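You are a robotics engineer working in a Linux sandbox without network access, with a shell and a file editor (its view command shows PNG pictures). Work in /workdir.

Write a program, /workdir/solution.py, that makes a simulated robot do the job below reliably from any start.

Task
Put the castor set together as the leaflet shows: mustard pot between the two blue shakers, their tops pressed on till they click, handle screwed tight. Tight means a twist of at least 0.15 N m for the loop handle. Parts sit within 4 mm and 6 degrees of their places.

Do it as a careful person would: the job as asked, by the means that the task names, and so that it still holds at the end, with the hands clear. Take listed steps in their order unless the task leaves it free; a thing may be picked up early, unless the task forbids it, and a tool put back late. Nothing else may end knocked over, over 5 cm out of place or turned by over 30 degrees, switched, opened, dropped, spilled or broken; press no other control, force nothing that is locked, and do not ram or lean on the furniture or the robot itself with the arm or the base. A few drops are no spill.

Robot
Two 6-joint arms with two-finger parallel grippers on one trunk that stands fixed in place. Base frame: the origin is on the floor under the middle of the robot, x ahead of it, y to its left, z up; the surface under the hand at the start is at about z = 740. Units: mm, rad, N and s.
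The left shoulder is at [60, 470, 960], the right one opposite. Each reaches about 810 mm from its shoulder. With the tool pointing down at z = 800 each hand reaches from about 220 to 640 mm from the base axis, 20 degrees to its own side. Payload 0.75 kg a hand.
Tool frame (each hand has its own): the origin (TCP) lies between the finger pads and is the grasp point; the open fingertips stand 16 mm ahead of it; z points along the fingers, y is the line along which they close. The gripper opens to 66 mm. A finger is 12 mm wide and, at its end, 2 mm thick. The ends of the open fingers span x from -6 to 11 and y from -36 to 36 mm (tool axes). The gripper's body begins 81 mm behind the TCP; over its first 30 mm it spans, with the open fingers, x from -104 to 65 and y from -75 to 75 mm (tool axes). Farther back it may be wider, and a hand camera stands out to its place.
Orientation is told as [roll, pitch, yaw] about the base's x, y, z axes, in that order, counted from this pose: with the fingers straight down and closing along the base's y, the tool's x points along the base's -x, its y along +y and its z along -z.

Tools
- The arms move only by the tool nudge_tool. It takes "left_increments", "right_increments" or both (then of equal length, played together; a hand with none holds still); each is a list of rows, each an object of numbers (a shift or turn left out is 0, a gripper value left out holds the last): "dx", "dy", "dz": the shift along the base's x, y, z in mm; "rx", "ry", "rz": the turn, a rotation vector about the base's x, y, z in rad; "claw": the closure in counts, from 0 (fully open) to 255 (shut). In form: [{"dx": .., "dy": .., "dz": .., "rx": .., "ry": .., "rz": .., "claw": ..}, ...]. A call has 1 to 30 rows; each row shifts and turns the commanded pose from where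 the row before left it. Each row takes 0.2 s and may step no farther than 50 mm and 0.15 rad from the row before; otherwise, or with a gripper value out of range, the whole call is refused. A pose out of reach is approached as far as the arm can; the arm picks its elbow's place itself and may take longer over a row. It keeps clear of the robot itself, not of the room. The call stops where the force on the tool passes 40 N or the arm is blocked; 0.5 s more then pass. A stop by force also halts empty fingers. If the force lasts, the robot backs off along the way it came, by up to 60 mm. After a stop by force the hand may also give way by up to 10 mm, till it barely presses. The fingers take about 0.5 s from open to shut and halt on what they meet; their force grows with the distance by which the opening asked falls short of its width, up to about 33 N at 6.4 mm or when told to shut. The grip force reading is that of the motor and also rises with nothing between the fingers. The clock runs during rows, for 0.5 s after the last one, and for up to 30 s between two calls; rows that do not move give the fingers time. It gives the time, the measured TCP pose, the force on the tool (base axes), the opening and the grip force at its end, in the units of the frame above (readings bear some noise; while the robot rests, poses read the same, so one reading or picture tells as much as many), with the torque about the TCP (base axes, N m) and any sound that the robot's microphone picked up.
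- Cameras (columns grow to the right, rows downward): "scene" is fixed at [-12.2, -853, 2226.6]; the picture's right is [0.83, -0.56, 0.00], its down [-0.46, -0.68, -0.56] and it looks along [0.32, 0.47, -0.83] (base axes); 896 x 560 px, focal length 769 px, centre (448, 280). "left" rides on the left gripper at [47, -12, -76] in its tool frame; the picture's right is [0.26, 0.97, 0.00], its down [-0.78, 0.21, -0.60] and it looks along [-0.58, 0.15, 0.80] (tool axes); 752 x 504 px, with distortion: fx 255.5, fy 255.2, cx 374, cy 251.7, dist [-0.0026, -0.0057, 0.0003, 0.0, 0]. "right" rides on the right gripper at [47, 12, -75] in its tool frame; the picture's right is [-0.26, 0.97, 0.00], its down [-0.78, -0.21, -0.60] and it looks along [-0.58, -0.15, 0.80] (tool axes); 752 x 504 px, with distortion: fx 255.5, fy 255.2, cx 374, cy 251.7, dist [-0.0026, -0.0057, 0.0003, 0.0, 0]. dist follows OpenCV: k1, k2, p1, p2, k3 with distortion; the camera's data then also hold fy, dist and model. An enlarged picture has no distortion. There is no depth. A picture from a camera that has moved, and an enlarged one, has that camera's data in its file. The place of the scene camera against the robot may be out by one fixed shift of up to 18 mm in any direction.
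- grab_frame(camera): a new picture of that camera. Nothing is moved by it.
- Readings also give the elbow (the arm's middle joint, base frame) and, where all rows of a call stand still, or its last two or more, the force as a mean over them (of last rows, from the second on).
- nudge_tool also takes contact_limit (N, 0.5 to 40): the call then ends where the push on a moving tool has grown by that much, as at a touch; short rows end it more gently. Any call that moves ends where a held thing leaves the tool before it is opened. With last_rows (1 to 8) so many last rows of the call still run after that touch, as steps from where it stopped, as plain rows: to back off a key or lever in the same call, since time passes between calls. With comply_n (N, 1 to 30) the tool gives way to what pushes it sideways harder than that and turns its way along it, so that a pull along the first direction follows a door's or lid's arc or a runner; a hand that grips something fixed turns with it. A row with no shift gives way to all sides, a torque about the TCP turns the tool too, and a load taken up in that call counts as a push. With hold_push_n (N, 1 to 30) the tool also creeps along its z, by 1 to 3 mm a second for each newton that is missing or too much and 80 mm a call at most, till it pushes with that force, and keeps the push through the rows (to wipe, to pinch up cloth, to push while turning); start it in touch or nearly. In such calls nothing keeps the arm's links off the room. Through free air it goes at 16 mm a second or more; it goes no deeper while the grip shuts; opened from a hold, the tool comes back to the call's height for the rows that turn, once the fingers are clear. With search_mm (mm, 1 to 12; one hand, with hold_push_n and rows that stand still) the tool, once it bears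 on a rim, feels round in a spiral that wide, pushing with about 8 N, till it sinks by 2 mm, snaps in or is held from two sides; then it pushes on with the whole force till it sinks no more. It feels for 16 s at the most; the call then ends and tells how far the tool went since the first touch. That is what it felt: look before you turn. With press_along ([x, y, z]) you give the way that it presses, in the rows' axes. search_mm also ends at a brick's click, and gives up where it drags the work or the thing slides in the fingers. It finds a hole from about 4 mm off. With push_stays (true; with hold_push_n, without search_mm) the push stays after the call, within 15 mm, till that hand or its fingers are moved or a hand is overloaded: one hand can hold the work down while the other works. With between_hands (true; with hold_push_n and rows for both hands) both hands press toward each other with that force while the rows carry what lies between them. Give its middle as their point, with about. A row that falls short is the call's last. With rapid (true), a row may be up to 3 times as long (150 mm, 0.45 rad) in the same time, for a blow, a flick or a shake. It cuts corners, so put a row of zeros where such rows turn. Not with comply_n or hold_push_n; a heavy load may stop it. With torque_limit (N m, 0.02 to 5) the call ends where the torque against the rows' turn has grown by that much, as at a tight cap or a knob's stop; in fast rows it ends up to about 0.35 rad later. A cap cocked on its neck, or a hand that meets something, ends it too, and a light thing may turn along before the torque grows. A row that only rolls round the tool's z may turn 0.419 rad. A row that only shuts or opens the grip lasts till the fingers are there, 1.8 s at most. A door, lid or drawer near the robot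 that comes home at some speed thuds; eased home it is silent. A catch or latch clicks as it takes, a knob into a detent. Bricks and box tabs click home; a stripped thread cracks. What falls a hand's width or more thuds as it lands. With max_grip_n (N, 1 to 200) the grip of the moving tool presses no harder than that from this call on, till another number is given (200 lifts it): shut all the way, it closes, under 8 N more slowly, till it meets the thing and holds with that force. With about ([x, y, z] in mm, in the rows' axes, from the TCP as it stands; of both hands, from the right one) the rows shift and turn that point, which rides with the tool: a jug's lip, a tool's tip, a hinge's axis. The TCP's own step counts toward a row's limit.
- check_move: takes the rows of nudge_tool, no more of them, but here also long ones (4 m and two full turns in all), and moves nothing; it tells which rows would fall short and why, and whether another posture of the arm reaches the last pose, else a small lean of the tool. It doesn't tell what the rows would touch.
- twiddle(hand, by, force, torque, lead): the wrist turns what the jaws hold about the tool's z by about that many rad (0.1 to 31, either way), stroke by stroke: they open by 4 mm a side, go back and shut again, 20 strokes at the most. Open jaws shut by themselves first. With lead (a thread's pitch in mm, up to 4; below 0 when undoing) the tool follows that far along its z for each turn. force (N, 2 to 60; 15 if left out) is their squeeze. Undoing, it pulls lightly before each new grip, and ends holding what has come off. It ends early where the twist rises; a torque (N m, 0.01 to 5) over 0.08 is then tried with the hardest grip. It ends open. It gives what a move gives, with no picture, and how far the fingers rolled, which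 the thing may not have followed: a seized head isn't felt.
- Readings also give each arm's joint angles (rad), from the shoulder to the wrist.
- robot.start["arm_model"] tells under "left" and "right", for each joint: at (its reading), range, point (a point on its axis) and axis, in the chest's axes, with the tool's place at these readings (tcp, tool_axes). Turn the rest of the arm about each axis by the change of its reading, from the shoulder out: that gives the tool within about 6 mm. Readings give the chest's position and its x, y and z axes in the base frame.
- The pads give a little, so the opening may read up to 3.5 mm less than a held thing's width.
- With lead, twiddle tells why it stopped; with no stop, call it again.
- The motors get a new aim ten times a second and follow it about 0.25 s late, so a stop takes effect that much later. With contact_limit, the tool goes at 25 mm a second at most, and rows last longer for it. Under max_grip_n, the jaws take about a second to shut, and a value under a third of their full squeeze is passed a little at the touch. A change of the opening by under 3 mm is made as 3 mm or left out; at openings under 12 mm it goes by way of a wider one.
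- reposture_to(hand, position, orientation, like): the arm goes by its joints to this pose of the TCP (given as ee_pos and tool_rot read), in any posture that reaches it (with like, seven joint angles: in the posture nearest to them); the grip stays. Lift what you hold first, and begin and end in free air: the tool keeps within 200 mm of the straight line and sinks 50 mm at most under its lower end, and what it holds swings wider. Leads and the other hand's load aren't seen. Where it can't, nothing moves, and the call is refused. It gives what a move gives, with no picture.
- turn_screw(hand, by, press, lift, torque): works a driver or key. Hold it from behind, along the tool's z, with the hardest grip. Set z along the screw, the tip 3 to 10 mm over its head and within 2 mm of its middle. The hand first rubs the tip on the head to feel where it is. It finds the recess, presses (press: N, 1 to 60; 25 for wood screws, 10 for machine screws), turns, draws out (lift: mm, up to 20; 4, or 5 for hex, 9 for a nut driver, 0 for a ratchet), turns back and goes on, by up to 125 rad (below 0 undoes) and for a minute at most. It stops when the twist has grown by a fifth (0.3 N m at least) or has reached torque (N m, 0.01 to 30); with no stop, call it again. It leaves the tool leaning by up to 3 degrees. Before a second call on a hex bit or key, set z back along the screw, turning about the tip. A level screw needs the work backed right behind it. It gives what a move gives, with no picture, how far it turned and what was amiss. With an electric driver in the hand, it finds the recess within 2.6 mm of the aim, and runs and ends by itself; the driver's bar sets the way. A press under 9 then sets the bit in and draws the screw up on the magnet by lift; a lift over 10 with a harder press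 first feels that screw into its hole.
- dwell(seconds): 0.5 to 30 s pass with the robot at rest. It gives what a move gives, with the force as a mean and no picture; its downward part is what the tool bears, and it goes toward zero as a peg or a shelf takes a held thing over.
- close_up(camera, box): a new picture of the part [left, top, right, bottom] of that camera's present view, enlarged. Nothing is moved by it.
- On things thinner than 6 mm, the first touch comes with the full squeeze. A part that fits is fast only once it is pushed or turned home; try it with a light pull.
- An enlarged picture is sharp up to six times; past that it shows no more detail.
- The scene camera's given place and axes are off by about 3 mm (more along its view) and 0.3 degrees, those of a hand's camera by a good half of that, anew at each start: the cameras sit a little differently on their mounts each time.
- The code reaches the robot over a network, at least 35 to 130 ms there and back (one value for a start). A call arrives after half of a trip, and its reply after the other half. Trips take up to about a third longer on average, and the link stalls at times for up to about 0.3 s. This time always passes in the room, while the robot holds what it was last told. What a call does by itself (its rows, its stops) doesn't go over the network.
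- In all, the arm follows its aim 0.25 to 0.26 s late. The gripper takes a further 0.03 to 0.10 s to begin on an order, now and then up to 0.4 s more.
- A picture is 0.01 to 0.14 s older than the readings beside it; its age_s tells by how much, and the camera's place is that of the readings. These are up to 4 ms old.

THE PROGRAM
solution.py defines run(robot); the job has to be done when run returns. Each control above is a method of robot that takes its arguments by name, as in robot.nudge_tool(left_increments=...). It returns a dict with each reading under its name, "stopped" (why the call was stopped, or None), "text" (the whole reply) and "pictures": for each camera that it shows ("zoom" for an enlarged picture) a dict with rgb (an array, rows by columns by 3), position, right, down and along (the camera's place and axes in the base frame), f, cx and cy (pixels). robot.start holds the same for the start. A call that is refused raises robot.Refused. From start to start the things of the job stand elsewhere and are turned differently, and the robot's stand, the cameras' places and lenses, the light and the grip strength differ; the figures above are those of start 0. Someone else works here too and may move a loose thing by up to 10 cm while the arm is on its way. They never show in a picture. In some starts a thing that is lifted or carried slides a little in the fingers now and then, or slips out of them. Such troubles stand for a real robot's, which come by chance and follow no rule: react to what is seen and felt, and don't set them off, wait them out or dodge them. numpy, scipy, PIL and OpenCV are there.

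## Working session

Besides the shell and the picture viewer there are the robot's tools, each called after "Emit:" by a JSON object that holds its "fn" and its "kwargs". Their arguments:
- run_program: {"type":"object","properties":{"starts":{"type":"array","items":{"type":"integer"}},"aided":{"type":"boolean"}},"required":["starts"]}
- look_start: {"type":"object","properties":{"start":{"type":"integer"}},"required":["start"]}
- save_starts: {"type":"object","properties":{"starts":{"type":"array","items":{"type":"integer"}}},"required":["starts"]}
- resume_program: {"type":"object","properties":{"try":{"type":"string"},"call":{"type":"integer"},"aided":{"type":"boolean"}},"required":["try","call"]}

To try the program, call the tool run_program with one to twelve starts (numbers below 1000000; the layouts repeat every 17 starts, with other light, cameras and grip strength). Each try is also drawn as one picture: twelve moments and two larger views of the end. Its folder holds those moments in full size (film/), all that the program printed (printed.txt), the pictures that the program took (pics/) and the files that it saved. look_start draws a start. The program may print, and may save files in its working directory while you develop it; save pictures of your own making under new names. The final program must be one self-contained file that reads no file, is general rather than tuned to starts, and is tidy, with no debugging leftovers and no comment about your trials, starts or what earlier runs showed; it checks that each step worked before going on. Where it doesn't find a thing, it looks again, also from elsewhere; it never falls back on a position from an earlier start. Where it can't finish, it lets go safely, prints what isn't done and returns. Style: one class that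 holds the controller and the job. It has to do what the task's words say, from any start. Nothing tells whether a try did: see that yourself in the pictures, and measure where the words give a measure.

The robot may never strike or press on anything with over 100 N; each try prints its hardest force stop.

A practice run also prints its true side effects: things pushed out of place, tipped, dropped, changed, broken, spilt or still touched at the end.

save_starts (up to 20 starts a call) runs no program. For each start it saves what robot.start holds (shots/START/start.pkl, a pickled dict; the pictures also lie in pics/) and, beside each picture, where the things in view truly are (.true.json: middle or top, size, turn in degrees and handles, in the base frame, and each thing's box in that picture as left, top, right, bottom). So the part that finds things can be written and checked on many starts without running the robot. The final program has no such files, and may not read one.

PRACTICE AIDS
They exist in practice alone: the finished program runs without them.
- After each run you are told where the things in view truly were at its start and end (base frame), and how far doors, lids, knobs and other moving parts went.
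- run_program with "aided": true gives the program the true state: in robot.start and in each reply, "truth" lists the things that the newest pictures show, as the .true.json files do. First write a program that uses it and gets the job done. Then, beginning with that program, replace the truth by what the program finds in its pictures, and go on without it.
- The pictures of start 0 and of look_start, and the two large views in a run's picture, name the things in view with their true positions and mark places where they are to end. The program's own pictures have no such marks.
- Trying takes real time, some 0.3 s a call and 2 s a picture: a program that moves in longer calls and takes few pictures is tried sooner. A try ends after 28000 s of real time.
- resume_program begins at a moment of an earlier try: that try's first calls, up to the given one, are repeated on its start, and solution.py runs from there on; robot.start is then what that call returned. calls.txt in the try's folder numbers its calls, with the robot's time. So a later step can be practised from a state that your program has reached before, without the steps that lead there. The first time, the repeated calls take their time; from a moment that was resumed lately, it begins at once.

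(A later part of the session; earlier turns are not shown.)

```bash
cd /workdir; wc -l src/*; cat build.sh
```

```text
  100 src/10_head.py
  115 src/20_arm.py
   95 src/30_calib.py
  109 src/35_solids.py
  101 src/40_parts.py
  143 src/45_fit.py
  209 src/50_search.py
   76 src/55_plan.py
  139 src/60_motion.py
  158 src/65_look.py
  128 src/70_handle.py
   34 src/dev_base.py
 1407 total
#!/bin/bash
cd /workdir
cat src/[1-8]*.py > core.py
if [ "$1" = final ]; then cat core.py src/9*.py > solution.py; else cat core.py src/dev_base.py ${1:-exp.py} > solution.py; fi
cat core.py src/dev_base.py > devcore.py
python3 -c "import ast;ast.parse(open('/workdir/solution.py').read())"
```

```bash
cd /workdir; cat src/10_head.py src/20_arm.py src/60_motion.py
```

```text
"""Puts the castor set together in the order of its leaflet.

The program first calibrates both arms and all cameras from pictures of the room. It finds each
part by fitting its known shape to the edges in several pictures, plans a grasp that also suits the
part's seat, measures the part again between the fingers, sets it in by touch and looks whether it
sits right. Units: mm, rad, N.
"""
from itertools import combinations, product
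from types import SimpleNamespace as Record

import cv2
import numpy as np
from scipy.ndimage import map_coordinates
from scipy.spatial import ConvexHull
from scipy.spatial.transform import Rotation

cv2.setNumThreads(1)
X, Y, Z = np.eye(3)


# ---------------------------------------------------------------- poses (4 x 4 matrices)

def dot(a, b):
    return np.einsum("...i,...i->...", a, b)


def length(v):
    return np.sqrt(dot(v, v))


def unit(v):
    return v / np.maximum(length(v), 1e-9)[..., None]


def shift(v):
    v = np.asarray(v, float)
    pose = np.zeros(v.shape[:-1] + (4, 4)) + np.eye(4)
    pose[..., :3, 3] = v
    return pose


def turn(rotvec, about=(0, 0, 0)):
    rotvec = np.asarray(rotvec, float)
    pose = shift(np.zeros(rotvec.shape))
    matrices = Rotation.from_rotvec(rotvec.reshape(-1, 3)).as_matrix()
    pose[..., :3, :3] = matrices.reshape(rotvec.shape + (3,))
    pose[..., :3, 3] = about - pose[..., :3, :3] @ np.asarray(about, float)
    return pose


def spin(axis, angle):
    return turn(np.multiply.outer(angle, axis))


def inverse(pose):
    return np.linalg.inv(pose)


def carry(pose, points):
    """Points moved by a pose, or by each of several poses."""
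    if pose.ndim == 2 and points.size:
        return cv2.transform(points.reshape(1, -1, 3), pose[:3]).reshape(points.shape)
    return points @ np.swapaxes(pose[..., :3, :3], -1, -2) + pose[..., None, :3, 3]


def place_of(pose, point=(0, 0, 0)):
    return pose[..., :3, :3] @ np.asarray(point, float) + pose[..., :3, 3]


def rotvec_of(pose):
    return Rotation.from_matrix(pose[:3, :3]).as_rotvec()


def step_between(a, b):
    """Shift and rotation vector, in base axes, that lead from pose a to pose b."""
    return np.r_[place_of(b) - place_of(a), rotvec_of(b @ inverse(a))]


def stepped(pose, step):
    return shift(step[:3]) @ turn(step[3:], place_of(pose)) @ pose


def arc(a, b):
    """The shortest rotation vector that takes direction a to direction b."""
    axis = np.cross(a, b)
    return unit(axis) * np.arctan2(np.linalg.norm(axis), np.dot(a, b))


def tilt_of(pose):
    return np.arccos(np.clip(pose[..., 2, 2], -1, 1))


def heading(v):
    return np.arctan2(v[..., 1], v[..., 0])


def wrap(angle):
    return (angle + np.pi) % (2 * np.pi) - np.pi


# ---------------------------------------------------------------- the arms

UPPER_ARM, ELBOW_BEND, FOREARM, HAND = 305.85, 0.19595, 300.0, 199.7
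JOINT_LOW = np.array([-2.9, -1.6, 0.42, -2.0, 0.16, -2.9])
JOINT_HIGH = np.array([2.9, 1.17, 2.9, 2.0, 2.1, 2.9])
DEAD_BAND = np.array([2.2, 19.0, 8.0, 3.0, 1.5, 3.0]) / 1000  # how far each joint trails its aim
STIFFNESS = np.array([43.0, 265, 227, 10, 37, 10]) * 1000  # N mm for each radian
SHOULDER_SAG = 6e-5  # for each mm of reach
TOOL_DOWN = spin(Y, np.pi)
FULL_OPENING = 66.0

# What the calibration finds for an arm, and how large each item may be: six joint offsets, the
# lean and shift of its base, and the shift and turn of its camera on the mount.
ARM_ERRORS = np.array([0.07] * 6 + [0.012] * 2 + [4.0] * 3 + [1.5] * 3 + [0.003] * 3)
SCENE_ERRORS = np.array([12.0] * 3 + [0.005] * 3)

# Bearing inward, radius and height from the shoulder; then tilt, roll and lean of the tool.
CALIBRATION_POSTURES = [
    (0.15, 330, 90, 0.25, 0.5, 0.0), (0.10, 470, 0, 0.0, -0.3, 0.35), (0.30, 500, -10, 0.0, -1.3, -0.3),
    (0.45, 540, 20, 0.7, -0.5, 0.0), (0.50, 400, 60, 0.1, 0.5, -0.4), (0.65, 520, -10, -0.1, 1.4, 0.0),
    (0.90, 560, 30, 0.2, 0.0, 0.4), (0.95, 620, 0, 0.8, -0.9, 0.2), (0.80, 430, 40, 0.3, -0.9, -0.35)]


def forward(q):
    """The tool's pose, seen from the shoulder, at the joint angles q."""
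    q = np.moveaxis(q, -1, 0)
    upper = spin(Z, q[0]) @ spin(Y, q[1] + ELBOW_BEND) @ shift(UPPER_ARM * Z)
    wrist = upper @ spin(Y, q[2] - ELBOW_BEND) @ shift(FOREARM * Z)
    return wrist @ spin(Z, q[3]) @ spin(Y, q[4]) @ spin(Z, q[5]) @ shift(HAND * Z)


def backward(pose):
    """Joint angles for tool poses seen from the shoulder; out of reach the arm is stretched."""
    wrist = place_of(pose, -HAND * Z)
    waist = heading(wrist)
    cosine = ((wrist ** 2).sum(-1) - UPPER_ARM ** 2 - FOREARM ** 2) / (2 * UPPER_ARM * FOREARM)
    elbow = np.arccos(np.clip(cosine, -1, 1))
    shoulder = (np.arctan2(np.hypot(wrist[..., 0], wrist[..., 1]), wrist[..., 2])
                - np.arctan2(FOREARM * np.sin(elbow), UPPER_ARM + FOREARM * np.cos(elbow)))
    rest = spin(Y, -shoulder - elbow) @ spin(Z, -waist) @ pose
    return np.stack([waist, shoulder - ELBOW_BEND, elbow + ELBOW_BEND, heading(rest[..., :3, 2]),
                     tilt_of(rest), np.arctan2(rest[..., 2, 1], -rest[..., 2, 0])], -1)


def read_pose(reply, hand):
    pose = shift(reply[hand + "_ee_pos"])
    pose[:3, :3] = Rotation.from_euler("xyz", reply[hand + "_tool_rot"]).as_matrix()
    return pose @ TOOL_DOWN


def camera_pose(data):
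    pose = shift(data["position"])
    axes = np.column_stack([data["right"], data["down"], data["along"]])
    pose[:3, :3] = Rotation.from_matrix(axes).as_matrix()
    return pose


def new_arm(hand, start):
    """An arm's state: its calibration, its joints as read and as aimed, and what it holds."""
    shoulder = np.add(start["arm_model"][hand]["point"][1], start["chest position"])
    tool = read_pose(start, hand)
    q = backward(shift(-shoulder) @ tool)
    arm = Record(hand=hand, side=np.sign(shoulder[1]), shoulder=shoulder, q=q,
                 aim=aim_for(q, 0), slack=np.zeros(6), opening=FULL_OPENING, held=None,
                 parked=False, given_mount=inverse(tool) @ camera_pose(start["pictures"][hand]))
    set_errors(arm, np.zeros(len(ARM_ERRORS)))
    return arm


def set_errors(arm, errors):
    arm.errors, arm.offsets = errors, errors[:6]
    arm.base = shift(arm.shoulder + errors[8:11]) @ turn([*errors[6:8], 0])
    arm.mount = stepped(arm.given_mount, errors[11:17])


def tool_pose(arm, q=None):
    """Where the tool truly is at the joint readings q."""
    return arm.base @ forward((arm.q if q is None else q) + arm.offsets)


def joints_for(arm, pose):
    return backward(inverse(arm.base) @ pose) - arm.offsets


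def joint_margin(arm, pose):
    """How far the nearest joint stays from its limit; below zero the pose is out of reach."""
    q = joints_for(arm, pose)
    return np.minimum(q - JOINT_LOW, JOINT_HIGH - q).min(-1)


def radial_pose(arm, position, tilt=0.0, roll=0.0, lean=0.0):
    """The tool at a position, tilted outward from the shoulder, leant aside and rolled."""
    outward = heading(np.subtract(position, arm.shoulder))
    return (shift(position) @ spin(Z, outward) @ spin(Y, -tilt) @ spin(X, lean) @ spin(Z, roll)
            @ TOOL_DOWN)


def jacobian(arm, point):
    """How a point of the tool moves (mm) for each radian of each joint."""
    places = place_of(tool_pose(arm, arm.q + 0.001 * np.eye(7, 6)), point)
    return (places[:6] - places[6]).T / 0.001


def aim_for(q, slack):
    """The joint command at which the joints come to rest at q, arriving from the side of slack."""
    reach = np.hypot(*place_of(forward(q))[:2])
    return q + slack * DEAD_BAND - [0, SHOULDER_SAG * reach, 0, 0, 0, 0]


def eased(count):
    """Shares of a way for a number of rows, with a soft start and end."""
    share = np.arange(1, count + 1) / count
    return share - 0.8 * np.sin(2 * np.pi * share) / (2 * np.pi)



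class CastorSet:
    """The controller of the two arms, and the job. A step that fails raises RuntimeError."""

    def __init__(self, robot):
        self.robot, self.reply = robot, robot.start
        self.arms = {hand: new_arm(hand, robot.start) for hand in ("left", "right")}
        pictures = robot.start["pictures"]
        given = camera_pose(pictures["scene"])
        self.scene = Record(given=given, pose=given, errors=np.zeros(6))
        self.lenses = {name: dict(f=data["f"], centre=np.array([data["cx"], data["cy"]]) - 0.5,
                                  size=np.array(data["rgb"].shape[1::-1]), clear=None)
                       for name, data in pictures.items()}
        self.room, self.parts, self.ground = [], [], None
        self.chance = np.random.default_rng(0)

    def other(self, arm):
        return next(other for other in self.arms.values() if other is not arm)

    def things(self, *left_out):
        """The room and the parts that are neither held nor left out."""
        left_out += tuple(arm.held for arm in self.arms.values())
        return self.room + [part for part in self.parts if not any(part is out for out in left_out)]

    # ------------------------------------------------------------ moving

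    def call(self, name, **arguments):
        """Calls a control and takes over its readings."""
        reply = getattr(self.robot, name)(**arguments)
        for hand, arm in self.arms.items():
            if hand + "_ee_pos" in reply:
                arm.q = backward(shift(-arm.shoulder) @ read_pose(reply, hand))
                arm.opening = reply[hand + "_width"]
                self.reply = reply
            if arm.held:
                arm.held.pose = tool_pose(arm) @ arm.grip
        return reply

    def command(self, arm, aims, **options):
        """Sends rows that take the joints' aim through some values."""
        steps = []
        for aim in aims:
            step = step_between(forward(arm.aim), forward(aim))
            count = int(max(length(step[:3]) / 49, length(step[3:]) / 0.148)) + 1
            steps += [step / count] * count
            arm.aim = aim
        rows = [dict(zip(("dx", "dy", "dz", "rx", "ry", "rz"), step.tolist())) for step in steps]
        arm.parked = False
        for first in range(0, len(rows), 30):
            reply = self.call("nudge_tool", **{arm.hand + "_increments": rows[first:first + 30]}, **options)
            if reply["stopped"]:
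                arm.slack = np.zeros(6)
                arm.aim = aim_for(arm.q, arm.slack)
                raise RuntimeError(f"the {arm.hand} arm was stopped: {reply['stopped']}")

    def drive(self, arm, path, gain=1.0, touching=False):
        """Runs through joint readings, leading each joint by what friction holds it back."""
        aims, here, driven = [arm.aim], arm.q, np.zeros(6, bool)
        for q in path:
            moving = np.abs(q - here) > 0.001
            arm.slack = np.where(moving, np.sign(q - here), arm.slack)
            here, driven = np.where(moving, q, here), driven | moving
            aims.append(aims[-1] + gain * moving * (aim_for(here, arm.slack) - aims[-1]))
        self.command(arm, aims[1:])
        if not touching:
            arm.aim = np.where(driven, aim_for(arm.q, arm.slack), arm.aim)

    def swing(self, arm, corners, pace=1.3):
        """Goes through free air by straight moves of the joints."""
        path = []
        for start, goal in zip([arm.q] + corners, corners):
            poses = tool_pose(arm, np.linspace(start, goal, 9))
            way = sum(length(step_between(a, b).reshape(2, 3)) for a, b in zip(poses, poses[1:]))
            path += [start + share * (goal - start) for share in eased(int(max(way / [32, 0.1]) / pace) + 2)]
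        self.drive(arm, path)

    def travel(self, arm, pose):
        """Goes to a pose round all that is known, parking the other arm if that is in the way."""
        other, goal = self.other(arm), joints_for(arm, pose)
        if joint_margin(arm, pose) < 0:
            raise RuntimeError(f"a pose is out of the {arm.hand} arm's reach")
        near = clearance(obstacles_of(other), carry(pose, hand_points(arm.opening))).min() < 25
        corners = None if near else find_way(arm, goal, self.things() + obstacles_of(other))
        if corners is None and not (other.parked or other.held):
            self.park(other)
            corners = find_way(arm, goal, self.things() + obstacles_of(other))
        if corners is None:
            raise RuntimeError(f"there is no clear way for the {arm.hand} arm")
        self.swing(arm, corners, 0.9 if arm.held else 1.3)

    def park(self, arm):
        if not arm.parked:
            goal = joints_for(arm, radial_pose(arm, arm.shoulder + [240, 40 * arm.side, 60]))
            corners = find_way(arm, goal, self.things() + obstacles_of(self.other(arm)))
            self.swing(arm, corners or [arm.q - [0, 0.35, 0, 0, 0, 0], goal])
            arm.parked = True

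    def slide(self, arm, pose, stride=10.0, touching=False):
        """Goes to a pose along a straight line."""
        start = tool_pose(arm)
        step = step_between(start, pose)
        count = int(max(length(step[:3]) / stride, length(step[3:]) / 0.06)) + 1
        self.drive(arm, [joints_for(arm, stepped(start, share * step)) for share in eased(count)], touching=touching)

    def settle(self, arm, pose, point=PAD, tolerance=0.6, tries=7):
        """Brings a point of the tool exactly to its place, using as few joints as will do."""
        def miss(q):
            now = tool_pose(arm, q)
            offset = place_of(pose, point) - place_of(now, point)
            return np.r_[offset * [1, 1, 0.35], rotvec_of(pose @ inverse(now)) * [35, 35, 15]]

        for attempt in range(tries):
            error = miss(arm.q)
            if length(error) < tolerance:
                break
            slopes = np.column_stack([(error - miss(arm.q + 0.001 * e)) / 0.001 for e in np.eye(6)])
            options = []
            for used in np.array(list(product([0, 1], repeat=6))[1:]):
                change = np.linalg.lstsq(slopes * used, error, rcond=0.01)[0]
                scatter = slopes * used * (0.0007 + 0.1 * DEAD_BAND)
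                options.append((((error - slopes @ change) ** 2).sum() + (scatter ** 2).sum(), change))
            change = min(options, key=lambda option: option[0])[1]
            change = np.where(np.abs(change) > 0.0003, change + np.sign(change) * 0.0007, 0)
            self.drive(arm, [arm.q + change], gain=1.0 if attempt < 2 else 0.8)
        return length(miss(arm.q))

    def push(self, arm, force, point):
        """Aims the joints so that a point of the tool, where it is, presses down with a force."""
        lead = force * -jacobian(arm, point)[2] / STIFFNESS
        arm.slack = np.sign(lead) * (np.abs(lead) > 0.1 * DEAD_BAND)
        aim = aim_for(arm.q, arm.slack) + lead
        count = int(np.abs(aim - arm.aim).max() / 0.008) + 1
        self.command(arm, list(np.linspace(arm.aim, aim, count + 1)[1:]))

    def set_jaws(self, arm, opening, force=200):
        """Opens the fingers to a width, or with none shuts them with a force."""
        claw = int(np.clip(round(255 * (1 - opening / FULL_OPENING)), 0, 255))
        self.call("nudge_tool", **{arm.hand + "_increments": [{"claw": claw}, {"dz": 0.0}]}, max_grip_n=force)
```

```bash
cd /workdir; cat src/35_solids.py src/40_parts.py src/55_plan.py
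```

```text
# ---------------------------------------------------------------- solids

SMOOTH, SHARP, DOTTED = range(3)
SIDES = unit(np.array([side for side in product(range(-2, 3), repeat=3) if max(map(abs, side)) == 2], float))


def lathe(profile, pose=np.eye(4), dots=()):
    """A body of revolution about z. Its profile (r, z, r, z, ...) runs up on the outside.

    The dots, each as r, z and the surface's slope there, are rings of small dark holes.
    """
    corners = np.reshape(profile, (-1, 2)).astype(float)
    bottom, (radius, top) = corners[:, 1].min(), corners.max(0)
    low, high = np.array([0, bottom - 40]), np.array([radius + 40, top + 40])
    mask = np.zeros(((high - low) * 4).astype(int)[::-1], np.uint8)
    cv2.fillPoly(mask, [np.round((corners - low) * 4).astype(np.int32)], 1)
    field = (cv2.distanceTransform(1 - mask, cv2.DIST_L2, 5) - cv2.distanceTransform(mask, cv2.DIST_L2, 5)) / 4

    outline = np.concatenate([np.linspace(a, b, int(np.linalg.norm(b - a) / 3) + 1, endpoint=False)
                              for a, b in zip(corners, np.roll(corners, -1, 0))])
    runs = np.roll(outline, -1, 0) - outline
    normals = unit(runs[:, ::-1] * [1, -1])
    before = np.roll(normals, 1, 0)
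    count = int(np.clip(2.5 * radius, 24, 100))
    pitch = 2 * np.pi / count

    def swept(pairs, offset=0.0):
        angles = (np.arange(count)[:, None] + offset) * pitch
        r, z = pairs.T
        return np.stack([r * np.cos(angles), r * np.sin(angles), z + 0 * angles], -1).reshape(-1, 3)

    radii = outline * [1, 0]
    rings = [swept(outline), swept(radii, 0.5) - swept(radii, -0.5), swept(before), swept(normals)]
    ribs = [swept(outline + runs / 2, 0.5), swept(runs, 0.5), swept(normals), swept(normals, 1)]
    r, z, slope = np.reshape(dots, (-1, 3)).T
    faces, widths = swept(np.c_[np.sin(slope), np.cos(slope)]), np.c_[r + 3, 0 * r]
    dotted = [swept(np.c_[r, z]), swept(widths, 0.5) - swept(widths, -0.5), faces, faces]
    edges = np.stack([np.concatenate(parts) for parts in zip(rings, ribs, dotted)], 1)
    styles = np.r_[np.tile(np.where(dot(before, normals) < 0.8, SHARP, SMOOTH), count),
                   [SMOOTH] * len(ribs[0]), [DOTTED] * len(faces)]
    solid = np.hypot(*edges[:, 0, :2].T) > 0.1
    return placed(Record(field=field, edges=edges[solid], styles=styles[solid],
                         low=np.array([-radius, -radius, bottom]), high=np.array([radius, radius, top])), pose)


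def block(size, pose=np.eye(4)):
    """A box about the origin."""
    half, edges = np.array(size) / 2, []
    for along, sign_a, sign_b in product(range(3), (-1, 1), (-1, 1)):
        run, a, b = np.roll(np.eye(3), -along, 0) * [[1], [sign_a], [sign_b]]
        count = int(np.clip(size[along] / 4, 1, 60))
        edges += [[(a + b + run * share) * half, run * size[along] / count, a, b]
                  for share in (2 * np.arange(count) + 1) / count - 1]
    return placed(Record(field=None, edges=np.array(edges), styles=np.full(len(edges), SHARP),
                         low=-half, high=half), pose)


def placed(body, pose):
    """Moves a body's edges, each a point, its run and the normals of its two faces, to a pose."""
    body.edges = body.edges @ pose[:3, :3].T
    body.edges[:, 0] += place_of(pose)
    body.inward = inverse(pose)
    return body


def solid_of(*bodies):
    """A solid of several bodies. Its turns tell by what angle about each axis its outline moves 1 mm."""
    edges = np.concatenate([body.edges for body in bodies])
    hull = edges[np.unique((edges[:, 0] @ SIDES.T).argmax(0)), 0]
    low, high = hull.min(0), hull.max(0)
    spokes = hull - (low + high) / 2
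    is_round = len(bodies) == 1 and bodies[0].field is not None
    return Record(bodies=bodies, edges=edges, styles=np.concatenate([body.styles for body in bodies]),
                  hull=hull, low=low, high=high, middle=(low + high) / 2, radius=length(spokes).max(),
                  turns=[1, 1, not is_round] / length(np.cross(spokes[:, None], np.eye(3))).max(0))


def depth_in(body, x, y, z):
    """The distance of points, in a body's own axes, from its surface; below zero inside."""
    if body.field is None:
        beyond = np.abs([x, y, z]) - body.high[:, None]
        return np.linalg.norm(np.maximum(beyond, 0), axis=0) + np.minimum(beyond.max(0), 0)
    return map_coordinates(body.field, [(z - body.low[2] + 40) * 4, np.hypot(x, y) * 4], order=1, mode="nearest")


def clearance(things, points, reach=30.0):
    """The distance of points from the nearest of some things, as far as it is within a reach."""
    flat = points.reshape(1, -1, 3).astype("f4")
    least = np.full(flat.shape[1], reach, "f4")
    for thing in things if flat.size else ():
        own = carry(inverse(thing.pose), flat)
        close = np.flatnonzero(cv2.inRange(own, thing.solid.low - reach, thing.solid.high + reach))
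        for body in thing.solid.bodies if len(close) else ():
            local = carry(body.inward, own[:, close])
            near = np.flatnonzero(cv2.inRange(local, body.low - reach, body.high + reach))
            least[close[near]] = np.minimum(least[close[near]], depth_in(body, *local[0, near].T))
    return least.reshape(points.shape[:-1])


def middle_of(thing):
    return place_of(thing.pose, thing.solid.middle)


def circle(r, z, radius, count=12):
    """The profile of a round wire."""
    angles = 2 * np.pi * np.arange(count) / count
    return np.c_[r + radius * np.cos(angles), z + radius * np.sin(angles)]


# ---------------------------------------------------------------- the parts and the gripper

TABLE_TOP, BOARD_TOP, TABLE_CORNER = 740.0, 749.0, np.array([160.0, -800.0])
RING_PLACES = [spin(Z, 0.4 * np.pi * ring) @ shift(57.2 * X) for ring in range(5)]
TRAY_FLOOR, POST_COLLAR, POST_TOP = 14.0, 42.0, 77.0

SOLIDS = {
    "stand": solid_of(lathe([
        0, 0, 82, 0, 83, 2.5, 80.5, 6, 83.3, 11, 85, 17, 85, 20.5, 80.3, 20.5, 79.8, 14, 16, 14, 12.5, 20, 8, 24.3,
        10.2, 32.5, 8, 38, 11, 42.2, 3.9, 42.2, 3.9, 74.5, 3.1, 77.2, 0, 77.2])),
    "frame": solid_of(
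        lathe([4.6, 0, 12.5, 0, 13.2, 7.5, 10.9, 9.6, 10.8, 20.5, 12, 23.7, 4.6, 23.7]),
        *[lathe([21.3, 0, 23.5, 0, 23.5, 8.8, 21.3, 9], place) for place in RING_PLACES],
        *[lathe([0, -46, 2.4, -46, 2.4, -23, 0, -23], place @ shift(3.3 * Z) @ spin(Y, np.pi / 2))
          for place in RING_PLACES]),
    "cruet": solid_of(lathe([
        0, 0, 17.8, 0, 19.4, 2.5, 19.6, 54, 19.4, 59, 18, 63.5, 13.8, 68.5, 10.7, 73, 9.3, 77.5, 9.2, 86.5,
        11.4, 90.7, 11.9, 93.3, 6.1, 93.3, 6.1, 70, 0, 70])),
    "shaker": solid_of(lathe([
        0, 0, 17.8, 0, 19.4, 2, 19.4, 55, 15.4, 64, 12, 64, 11.9, 73, 10.9, 74.1, 9, 74.1, 9, 73.8, 0, 73.8])),
    "pot": solid_of(lathe([0, 0, 17.8, 0, 19.6, 2, 19.8, 58, 14.4, 58, 14.4, 20, 0, 20])),
    "stopper": solid_of(lathe([
        0, 0, 4.1, 0, 5.4, 2.2, 5.4, 13, 9, 13, 9, 16, 4.9, 18, 4.9, 20, 9.2, 25.5, 9.2, 34.2, 3.8, 40.2, 0, 40.2])),
    "top": solid_of(lathe([
        12.3, 0, 15.2, 0, 14.7, 3.2, 14.5, 12, 13.8, 15.3, 12.2, 18.6, 8, 21.5, 4.5, 22.5, 0, 22.9, 0, 11, 12.3, 11],
        dots=[0.15, 22.9, 0, 4.05, 22.6, 0.15, 9.7, 20.4, 0.6])),
    "lid": solid_of(lathe([
        0, 0, 13.6, 0, 13.6, 6, 19, 6.5, 19, 8.3, 14, 13.2, 5, 16.3, 4.1, 19.5, 6.9, 21.2, 6.9, 29, 3.3, 32, 0, 32.4])),
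    "handle": solid_of(
        lathe([3.8, 0, 9.8, 0, 11, 1.5, 9.2, 14, 4.8, 22, 4.6, 45.5, 7.7, 51.3, 4.5, 57.5, 5.7, 69, 0, 69, 0, 12, 3.8, 12]),
        lathe(circle(19, 0, 3.9), shift(90.5 * Z) @ spin(X, np.pi / 2)),
        lathe([0, 109.5, 2.7, 110.6, 3.8, 113.3, 2.7, 116, 0, 117])),
}

BOARD = solid_of(block([840, 260, 8], shift(-5 * Z)), block([828, 248, 1.2], shift(-0.6 * Z)),
                 block([60, 102, 16], shift([374, -47, 8])), lathe([0, 0, 3.5, 0, 3.5, 12, 0, 12], shift(-345 * X)))
LEAFLET = solid_of(block([3, 420, 300], spin(Y, np.pi / 6) @ shift([1.5, 0, 150])))
FURNITURE = solid_of(block([1000, 1600, 40], shift([500, 0, TABLE_TOP - 20])),
                     block([400, 1400, 45], shift([-22, 0, 812])))

# Convex pieces of the gripper in the tool's axes, each as sections (z, range of x, range of y).
FINGER = [[(15.5, (-3.5, 6.5), (0, 2)), (-36, (-21.5, 18), (4.3, 24)), (-57, (-28, 22), (6.2, 26))],
          [(-38, (0, 18), (4.5, 24.5)), (-46, (0, 25.5), (5.2, 26)), (-57, (-28, 27.5), (6.2, 26)),
           (-80, (-21, 21), (7, 26))]]
HAND_BODY = [[(-74, (-22, 22), (-76, 76)), (-103, (-22, 22), (-76, 76))],
             [(-72, (20, 63), (-25, 25)), (-97, (20, 63), (-25, 25))],
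             [(-93, (-108, -90), (-25, 25)), (-118, (-118, 0), (-25, 25)), (-142, (-80, 0), (-25, 25))],
             [(-103, (-38, 30), (-36, 36)), (-230, (-45, 45), (-45, 45))]]
SIGHT_STEPS = np.r_[np.arange(1.5, 30, 1.5), np.arange(30, 200, 4.0)]


def corners_of(sections):
    return np.array([(x, y, z) for z, xs, ys in sections for x in xs for y in ys], float)


def finger_pieces(opening):
    return [(corners_of(piece) + opening / 2 * Y) * [1, side, 1] for piece in FINGER for side in (-1, 1)]


def arm_pieces(arm):
    """Convex pieces that enclose an arm's links and hand, as their corners in the base frame."""
    q, tool = arm.q + arm.offsets, tool_pose(arm)
    elbow = place_of(arm.base @ spin(Z, q[0]) @ spin(Y, q[1] + ELBOW_BEND), UPPER_ARM * Z)
    joints = [arm.shoulder - 130 * Z, arm.shoulder, elbow, place_of(tool, -HAND * Z)]
    ball = 58 * unit(np.array(list(product((-1.0, 0.0, 1.0), repeat=3))))
    return ([np.r_[a + ball, b + ball] for a, b in zip(joints, joints[1:])]
            + [carry(tool, piece) for piece in finger_pieces(arm.opening) + [*map(corners_of, HAND_BODY)]])


def planes_of(corners, margin):
    return np.unique(ConvexHull(corners).equations.round(5), axis=0) - [0, 0, 0, margin]


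def scattered(sections, spacing):
    """Points all over a piece of the gripper, closer together towards the fingertips."""
    corners = corners_of(sections)
    shares = np.array([(a, b, 12 - a - b) for a in range(13) for b in range(13 - a)]) / 12
    points = (shares @ corners[ConvexHull(corners).simplices]).reshape(-1, 3)
    cells = np.round(points / (spacing + 0.1 * (15.5 - points[:, 2:])))
    return np.r_[corners, points[np.unique(cells, axis=0, return_index=True)[1]]]


FINGER_POINTS = np.concatenate([scattered(piece, 3) for piece in FINGER])
BODY_POINTS = np.concatenate([scattered(piece, 6) for piece in HAND_BODY])
HAND_SOLID = solid_of(block([44, 118, 95], shift(-32 * Z)), block([185, 155, 70], shift([-27, 0, -107])),
                      block([100, 100, 130], shift(-190 * Z)))
FOREARM_SOLID = solid_of(block([100, 100, FOREARM + 50], shift(FOREARM / 2 * Z)))


def hand_points(opening):
    finger = FINGER_POINTS + opening / 2 * Y
    return np.r_[finger, finger * [1, -1, 1], BODY_POINTS]


def obstacles_of(arm):
    """An arm's hand and forearm, as things to keep clear of."""
    q = arm.q + arm.offsets
    elbow = arm.base @ spin(Z, q[0]) @ spin(Y, q[1] + ELBOW_BEND) @ shift(UPPER_ARM * Z)
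    return [Record(solid=HAND_SOLID, pose=tool_pose(arm)),
            Record(solid=FOREARM_SOLID, pose=elbow @ spin(Y, q[2] - ELBOW_BEND))]


# ---------------------------------------------------------------- planning grasps and ways

PAD = np.array([1.5, 0.0, 8.0])  # the point between the fingers at which parts are held
AZIMUTHS = np.radians(np.arange(0, 360, 15))
PITCHES = np.radians([0, 10, 20, 30, 40, 50, 60, 75, 90, 110, 130, 150])
EDGE_ON = np.radians([90, 270])

# Where a part can be gripped: the height on its axis, its width there and from which sides.
GRIPS = {"stand": [(55, 8, AZIMUTHS)], "frame": [(18, 23, AZIMUTHS)], "cruet": [(50, 39, AZIMUTHS)],
         "shaker": [(50, 39, AZIMUTHS)], "pot": [(51, 39, AZIMUTHS)], "stopper": [(30, 18, AZIMUTHS)],
         "top": [(11, 30, AZIMUTHS)], "lid": [(27, 14, AZIMUTHS)],
         "handle": [(90.5, 46, EDGE_ON), (33, 9, AZIMUTHS)]}


def grasps(height, pitch, azimuths):
    """Poses of the tool in a part's axes; at no pitch it comes down along the part's axis."""
    return shift(height * Z) @ spin(Z, azimuths) @ spin(Y, pitch) @ TOOL_DOWN @ shift(-PAD)


def pose_costs(arm, poses, opening, things, room, rises):
    """How awkward it is to work at tool poses, coming along the tool and lifting by some rises."""
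    ways = np.array([poses] + [poses @ shift(-back * Z) for back in (15, 35, 60)] + [shift(rise * Z) @ poses for rise in rises])
    margins = joint_margin(arm, ways).min(0)
    costs = np.where((margins > 0.02) & (poses[:, 2, 2] < 0.1), 0.0, np.inf)
    good = np.isfinite(costs)
    if good.any():
        points = carry(ways[:, good], hand_points(opening))
        loose = np.where(np.arange(points.shape[2]) < 2 * len(FINGER_POINTS), 0, 6)
        gaps = (np.minimum(clearance(things, points, 15), clearance(room, points, 15) + 3) - loose).min((0, 2))
        costs[good] = np.where(gaps > 2, np.square(np.maximum(7 - gaps, 0) / 4), np.inf)
    return (costs + 0.6 * (1 + poses[:, 2, 2]) + 6 * poses[:, 2, 1] ** 2
            + 8 * np.maximum(0.3 - margins, 0) ** 2)


def plan_move(arms, part, places, things, room, most_pitch):
    """The cheapest way to take a part and put it at one of some places, each a pose, rise and cost."""
    best = Record(cost=np.inf)
    for arm, (height, width, azimuths) in product(arms, GRIPS[part.kind]):
        for pitch in np.unique(np.r_[PITCHES, -PITCHES][np.abs(np.r_[PITCHES, PITCHES]) <= most_pitch]):
            own = grasps(height, pitch, azimuths)
            picks = part.pose @ own
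            inside = clearance([part], carry(picks, hand_points(width + 10)), 5).min(1) < 1
            costs = pose_costs(arm, picks, width + 12, things, room, [25]) + np.where(inside, np.inf, 0)
            for place, rise, extra in places if costs.min() < best.cost else ():
                if costs.min() + extra < best.cost:
                    puts = place @ grasps(height, pitch, AZIMUTHS)
                    total = costs.min() + extra + pose_costs(arm, puts, width + 8, things, room, [rise / 2, rise])
                    if total.min() < best.cost:
                        best = Record(cost=total.min(), arm=arm, part=part, grasp=own[costs.argmin()], width=width,
                                      place=place, put=puts[total.argmin()], pitch=pitch)
    return best


def way_is_clear(arm, corners, points, things):
    """Whether points on the tool keep their distance along straight joint moves through some corners."""
    path = np.concatenate([np.linspace(a, b, int(np.abs(b - a) @ [30, 30, 25, 10, 12, 6]) + 2)
                           for a, b in zip(corners, corners[1:])])
    poses = tool_pose(arm, path)
    gaps = clearance(things, carry(poses, points), 25).min(1)
    from_ends = [gaps[end] - 1.5 + 0.2 * length(place_of(poses) - place_of(poses[end])) for end in (0, -1)]
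    return (gaps >= np.minimum(22, np.minimum(*from_ends))).all()


def find_way(arm, goal, things):
    """Joint readings that lead an arm and its load to a goal, lifted on the way as far as needed."""
    points = hand_points(arm.opening)
    if arm.held:
        points = np.r_[points, carry(arm.grip, arm.held.solid.edges[::len(arm.held.solid.edges) // 300 + 1, 0])]
    lifts = sorted(product((0, 0.1, 0.2, 0.35, 0.55), repeat=2), key=sum)
    for first, second in lifts:
        corners = [arm.q] + [q - [0, lift, 0, 0, 0, 0] for q, lift in ((arm.q, first), (goal, second)) if lift] + [goal]
        if way_is_clear(arm, corners, points, things):
            return corners[1:]
    return None
```

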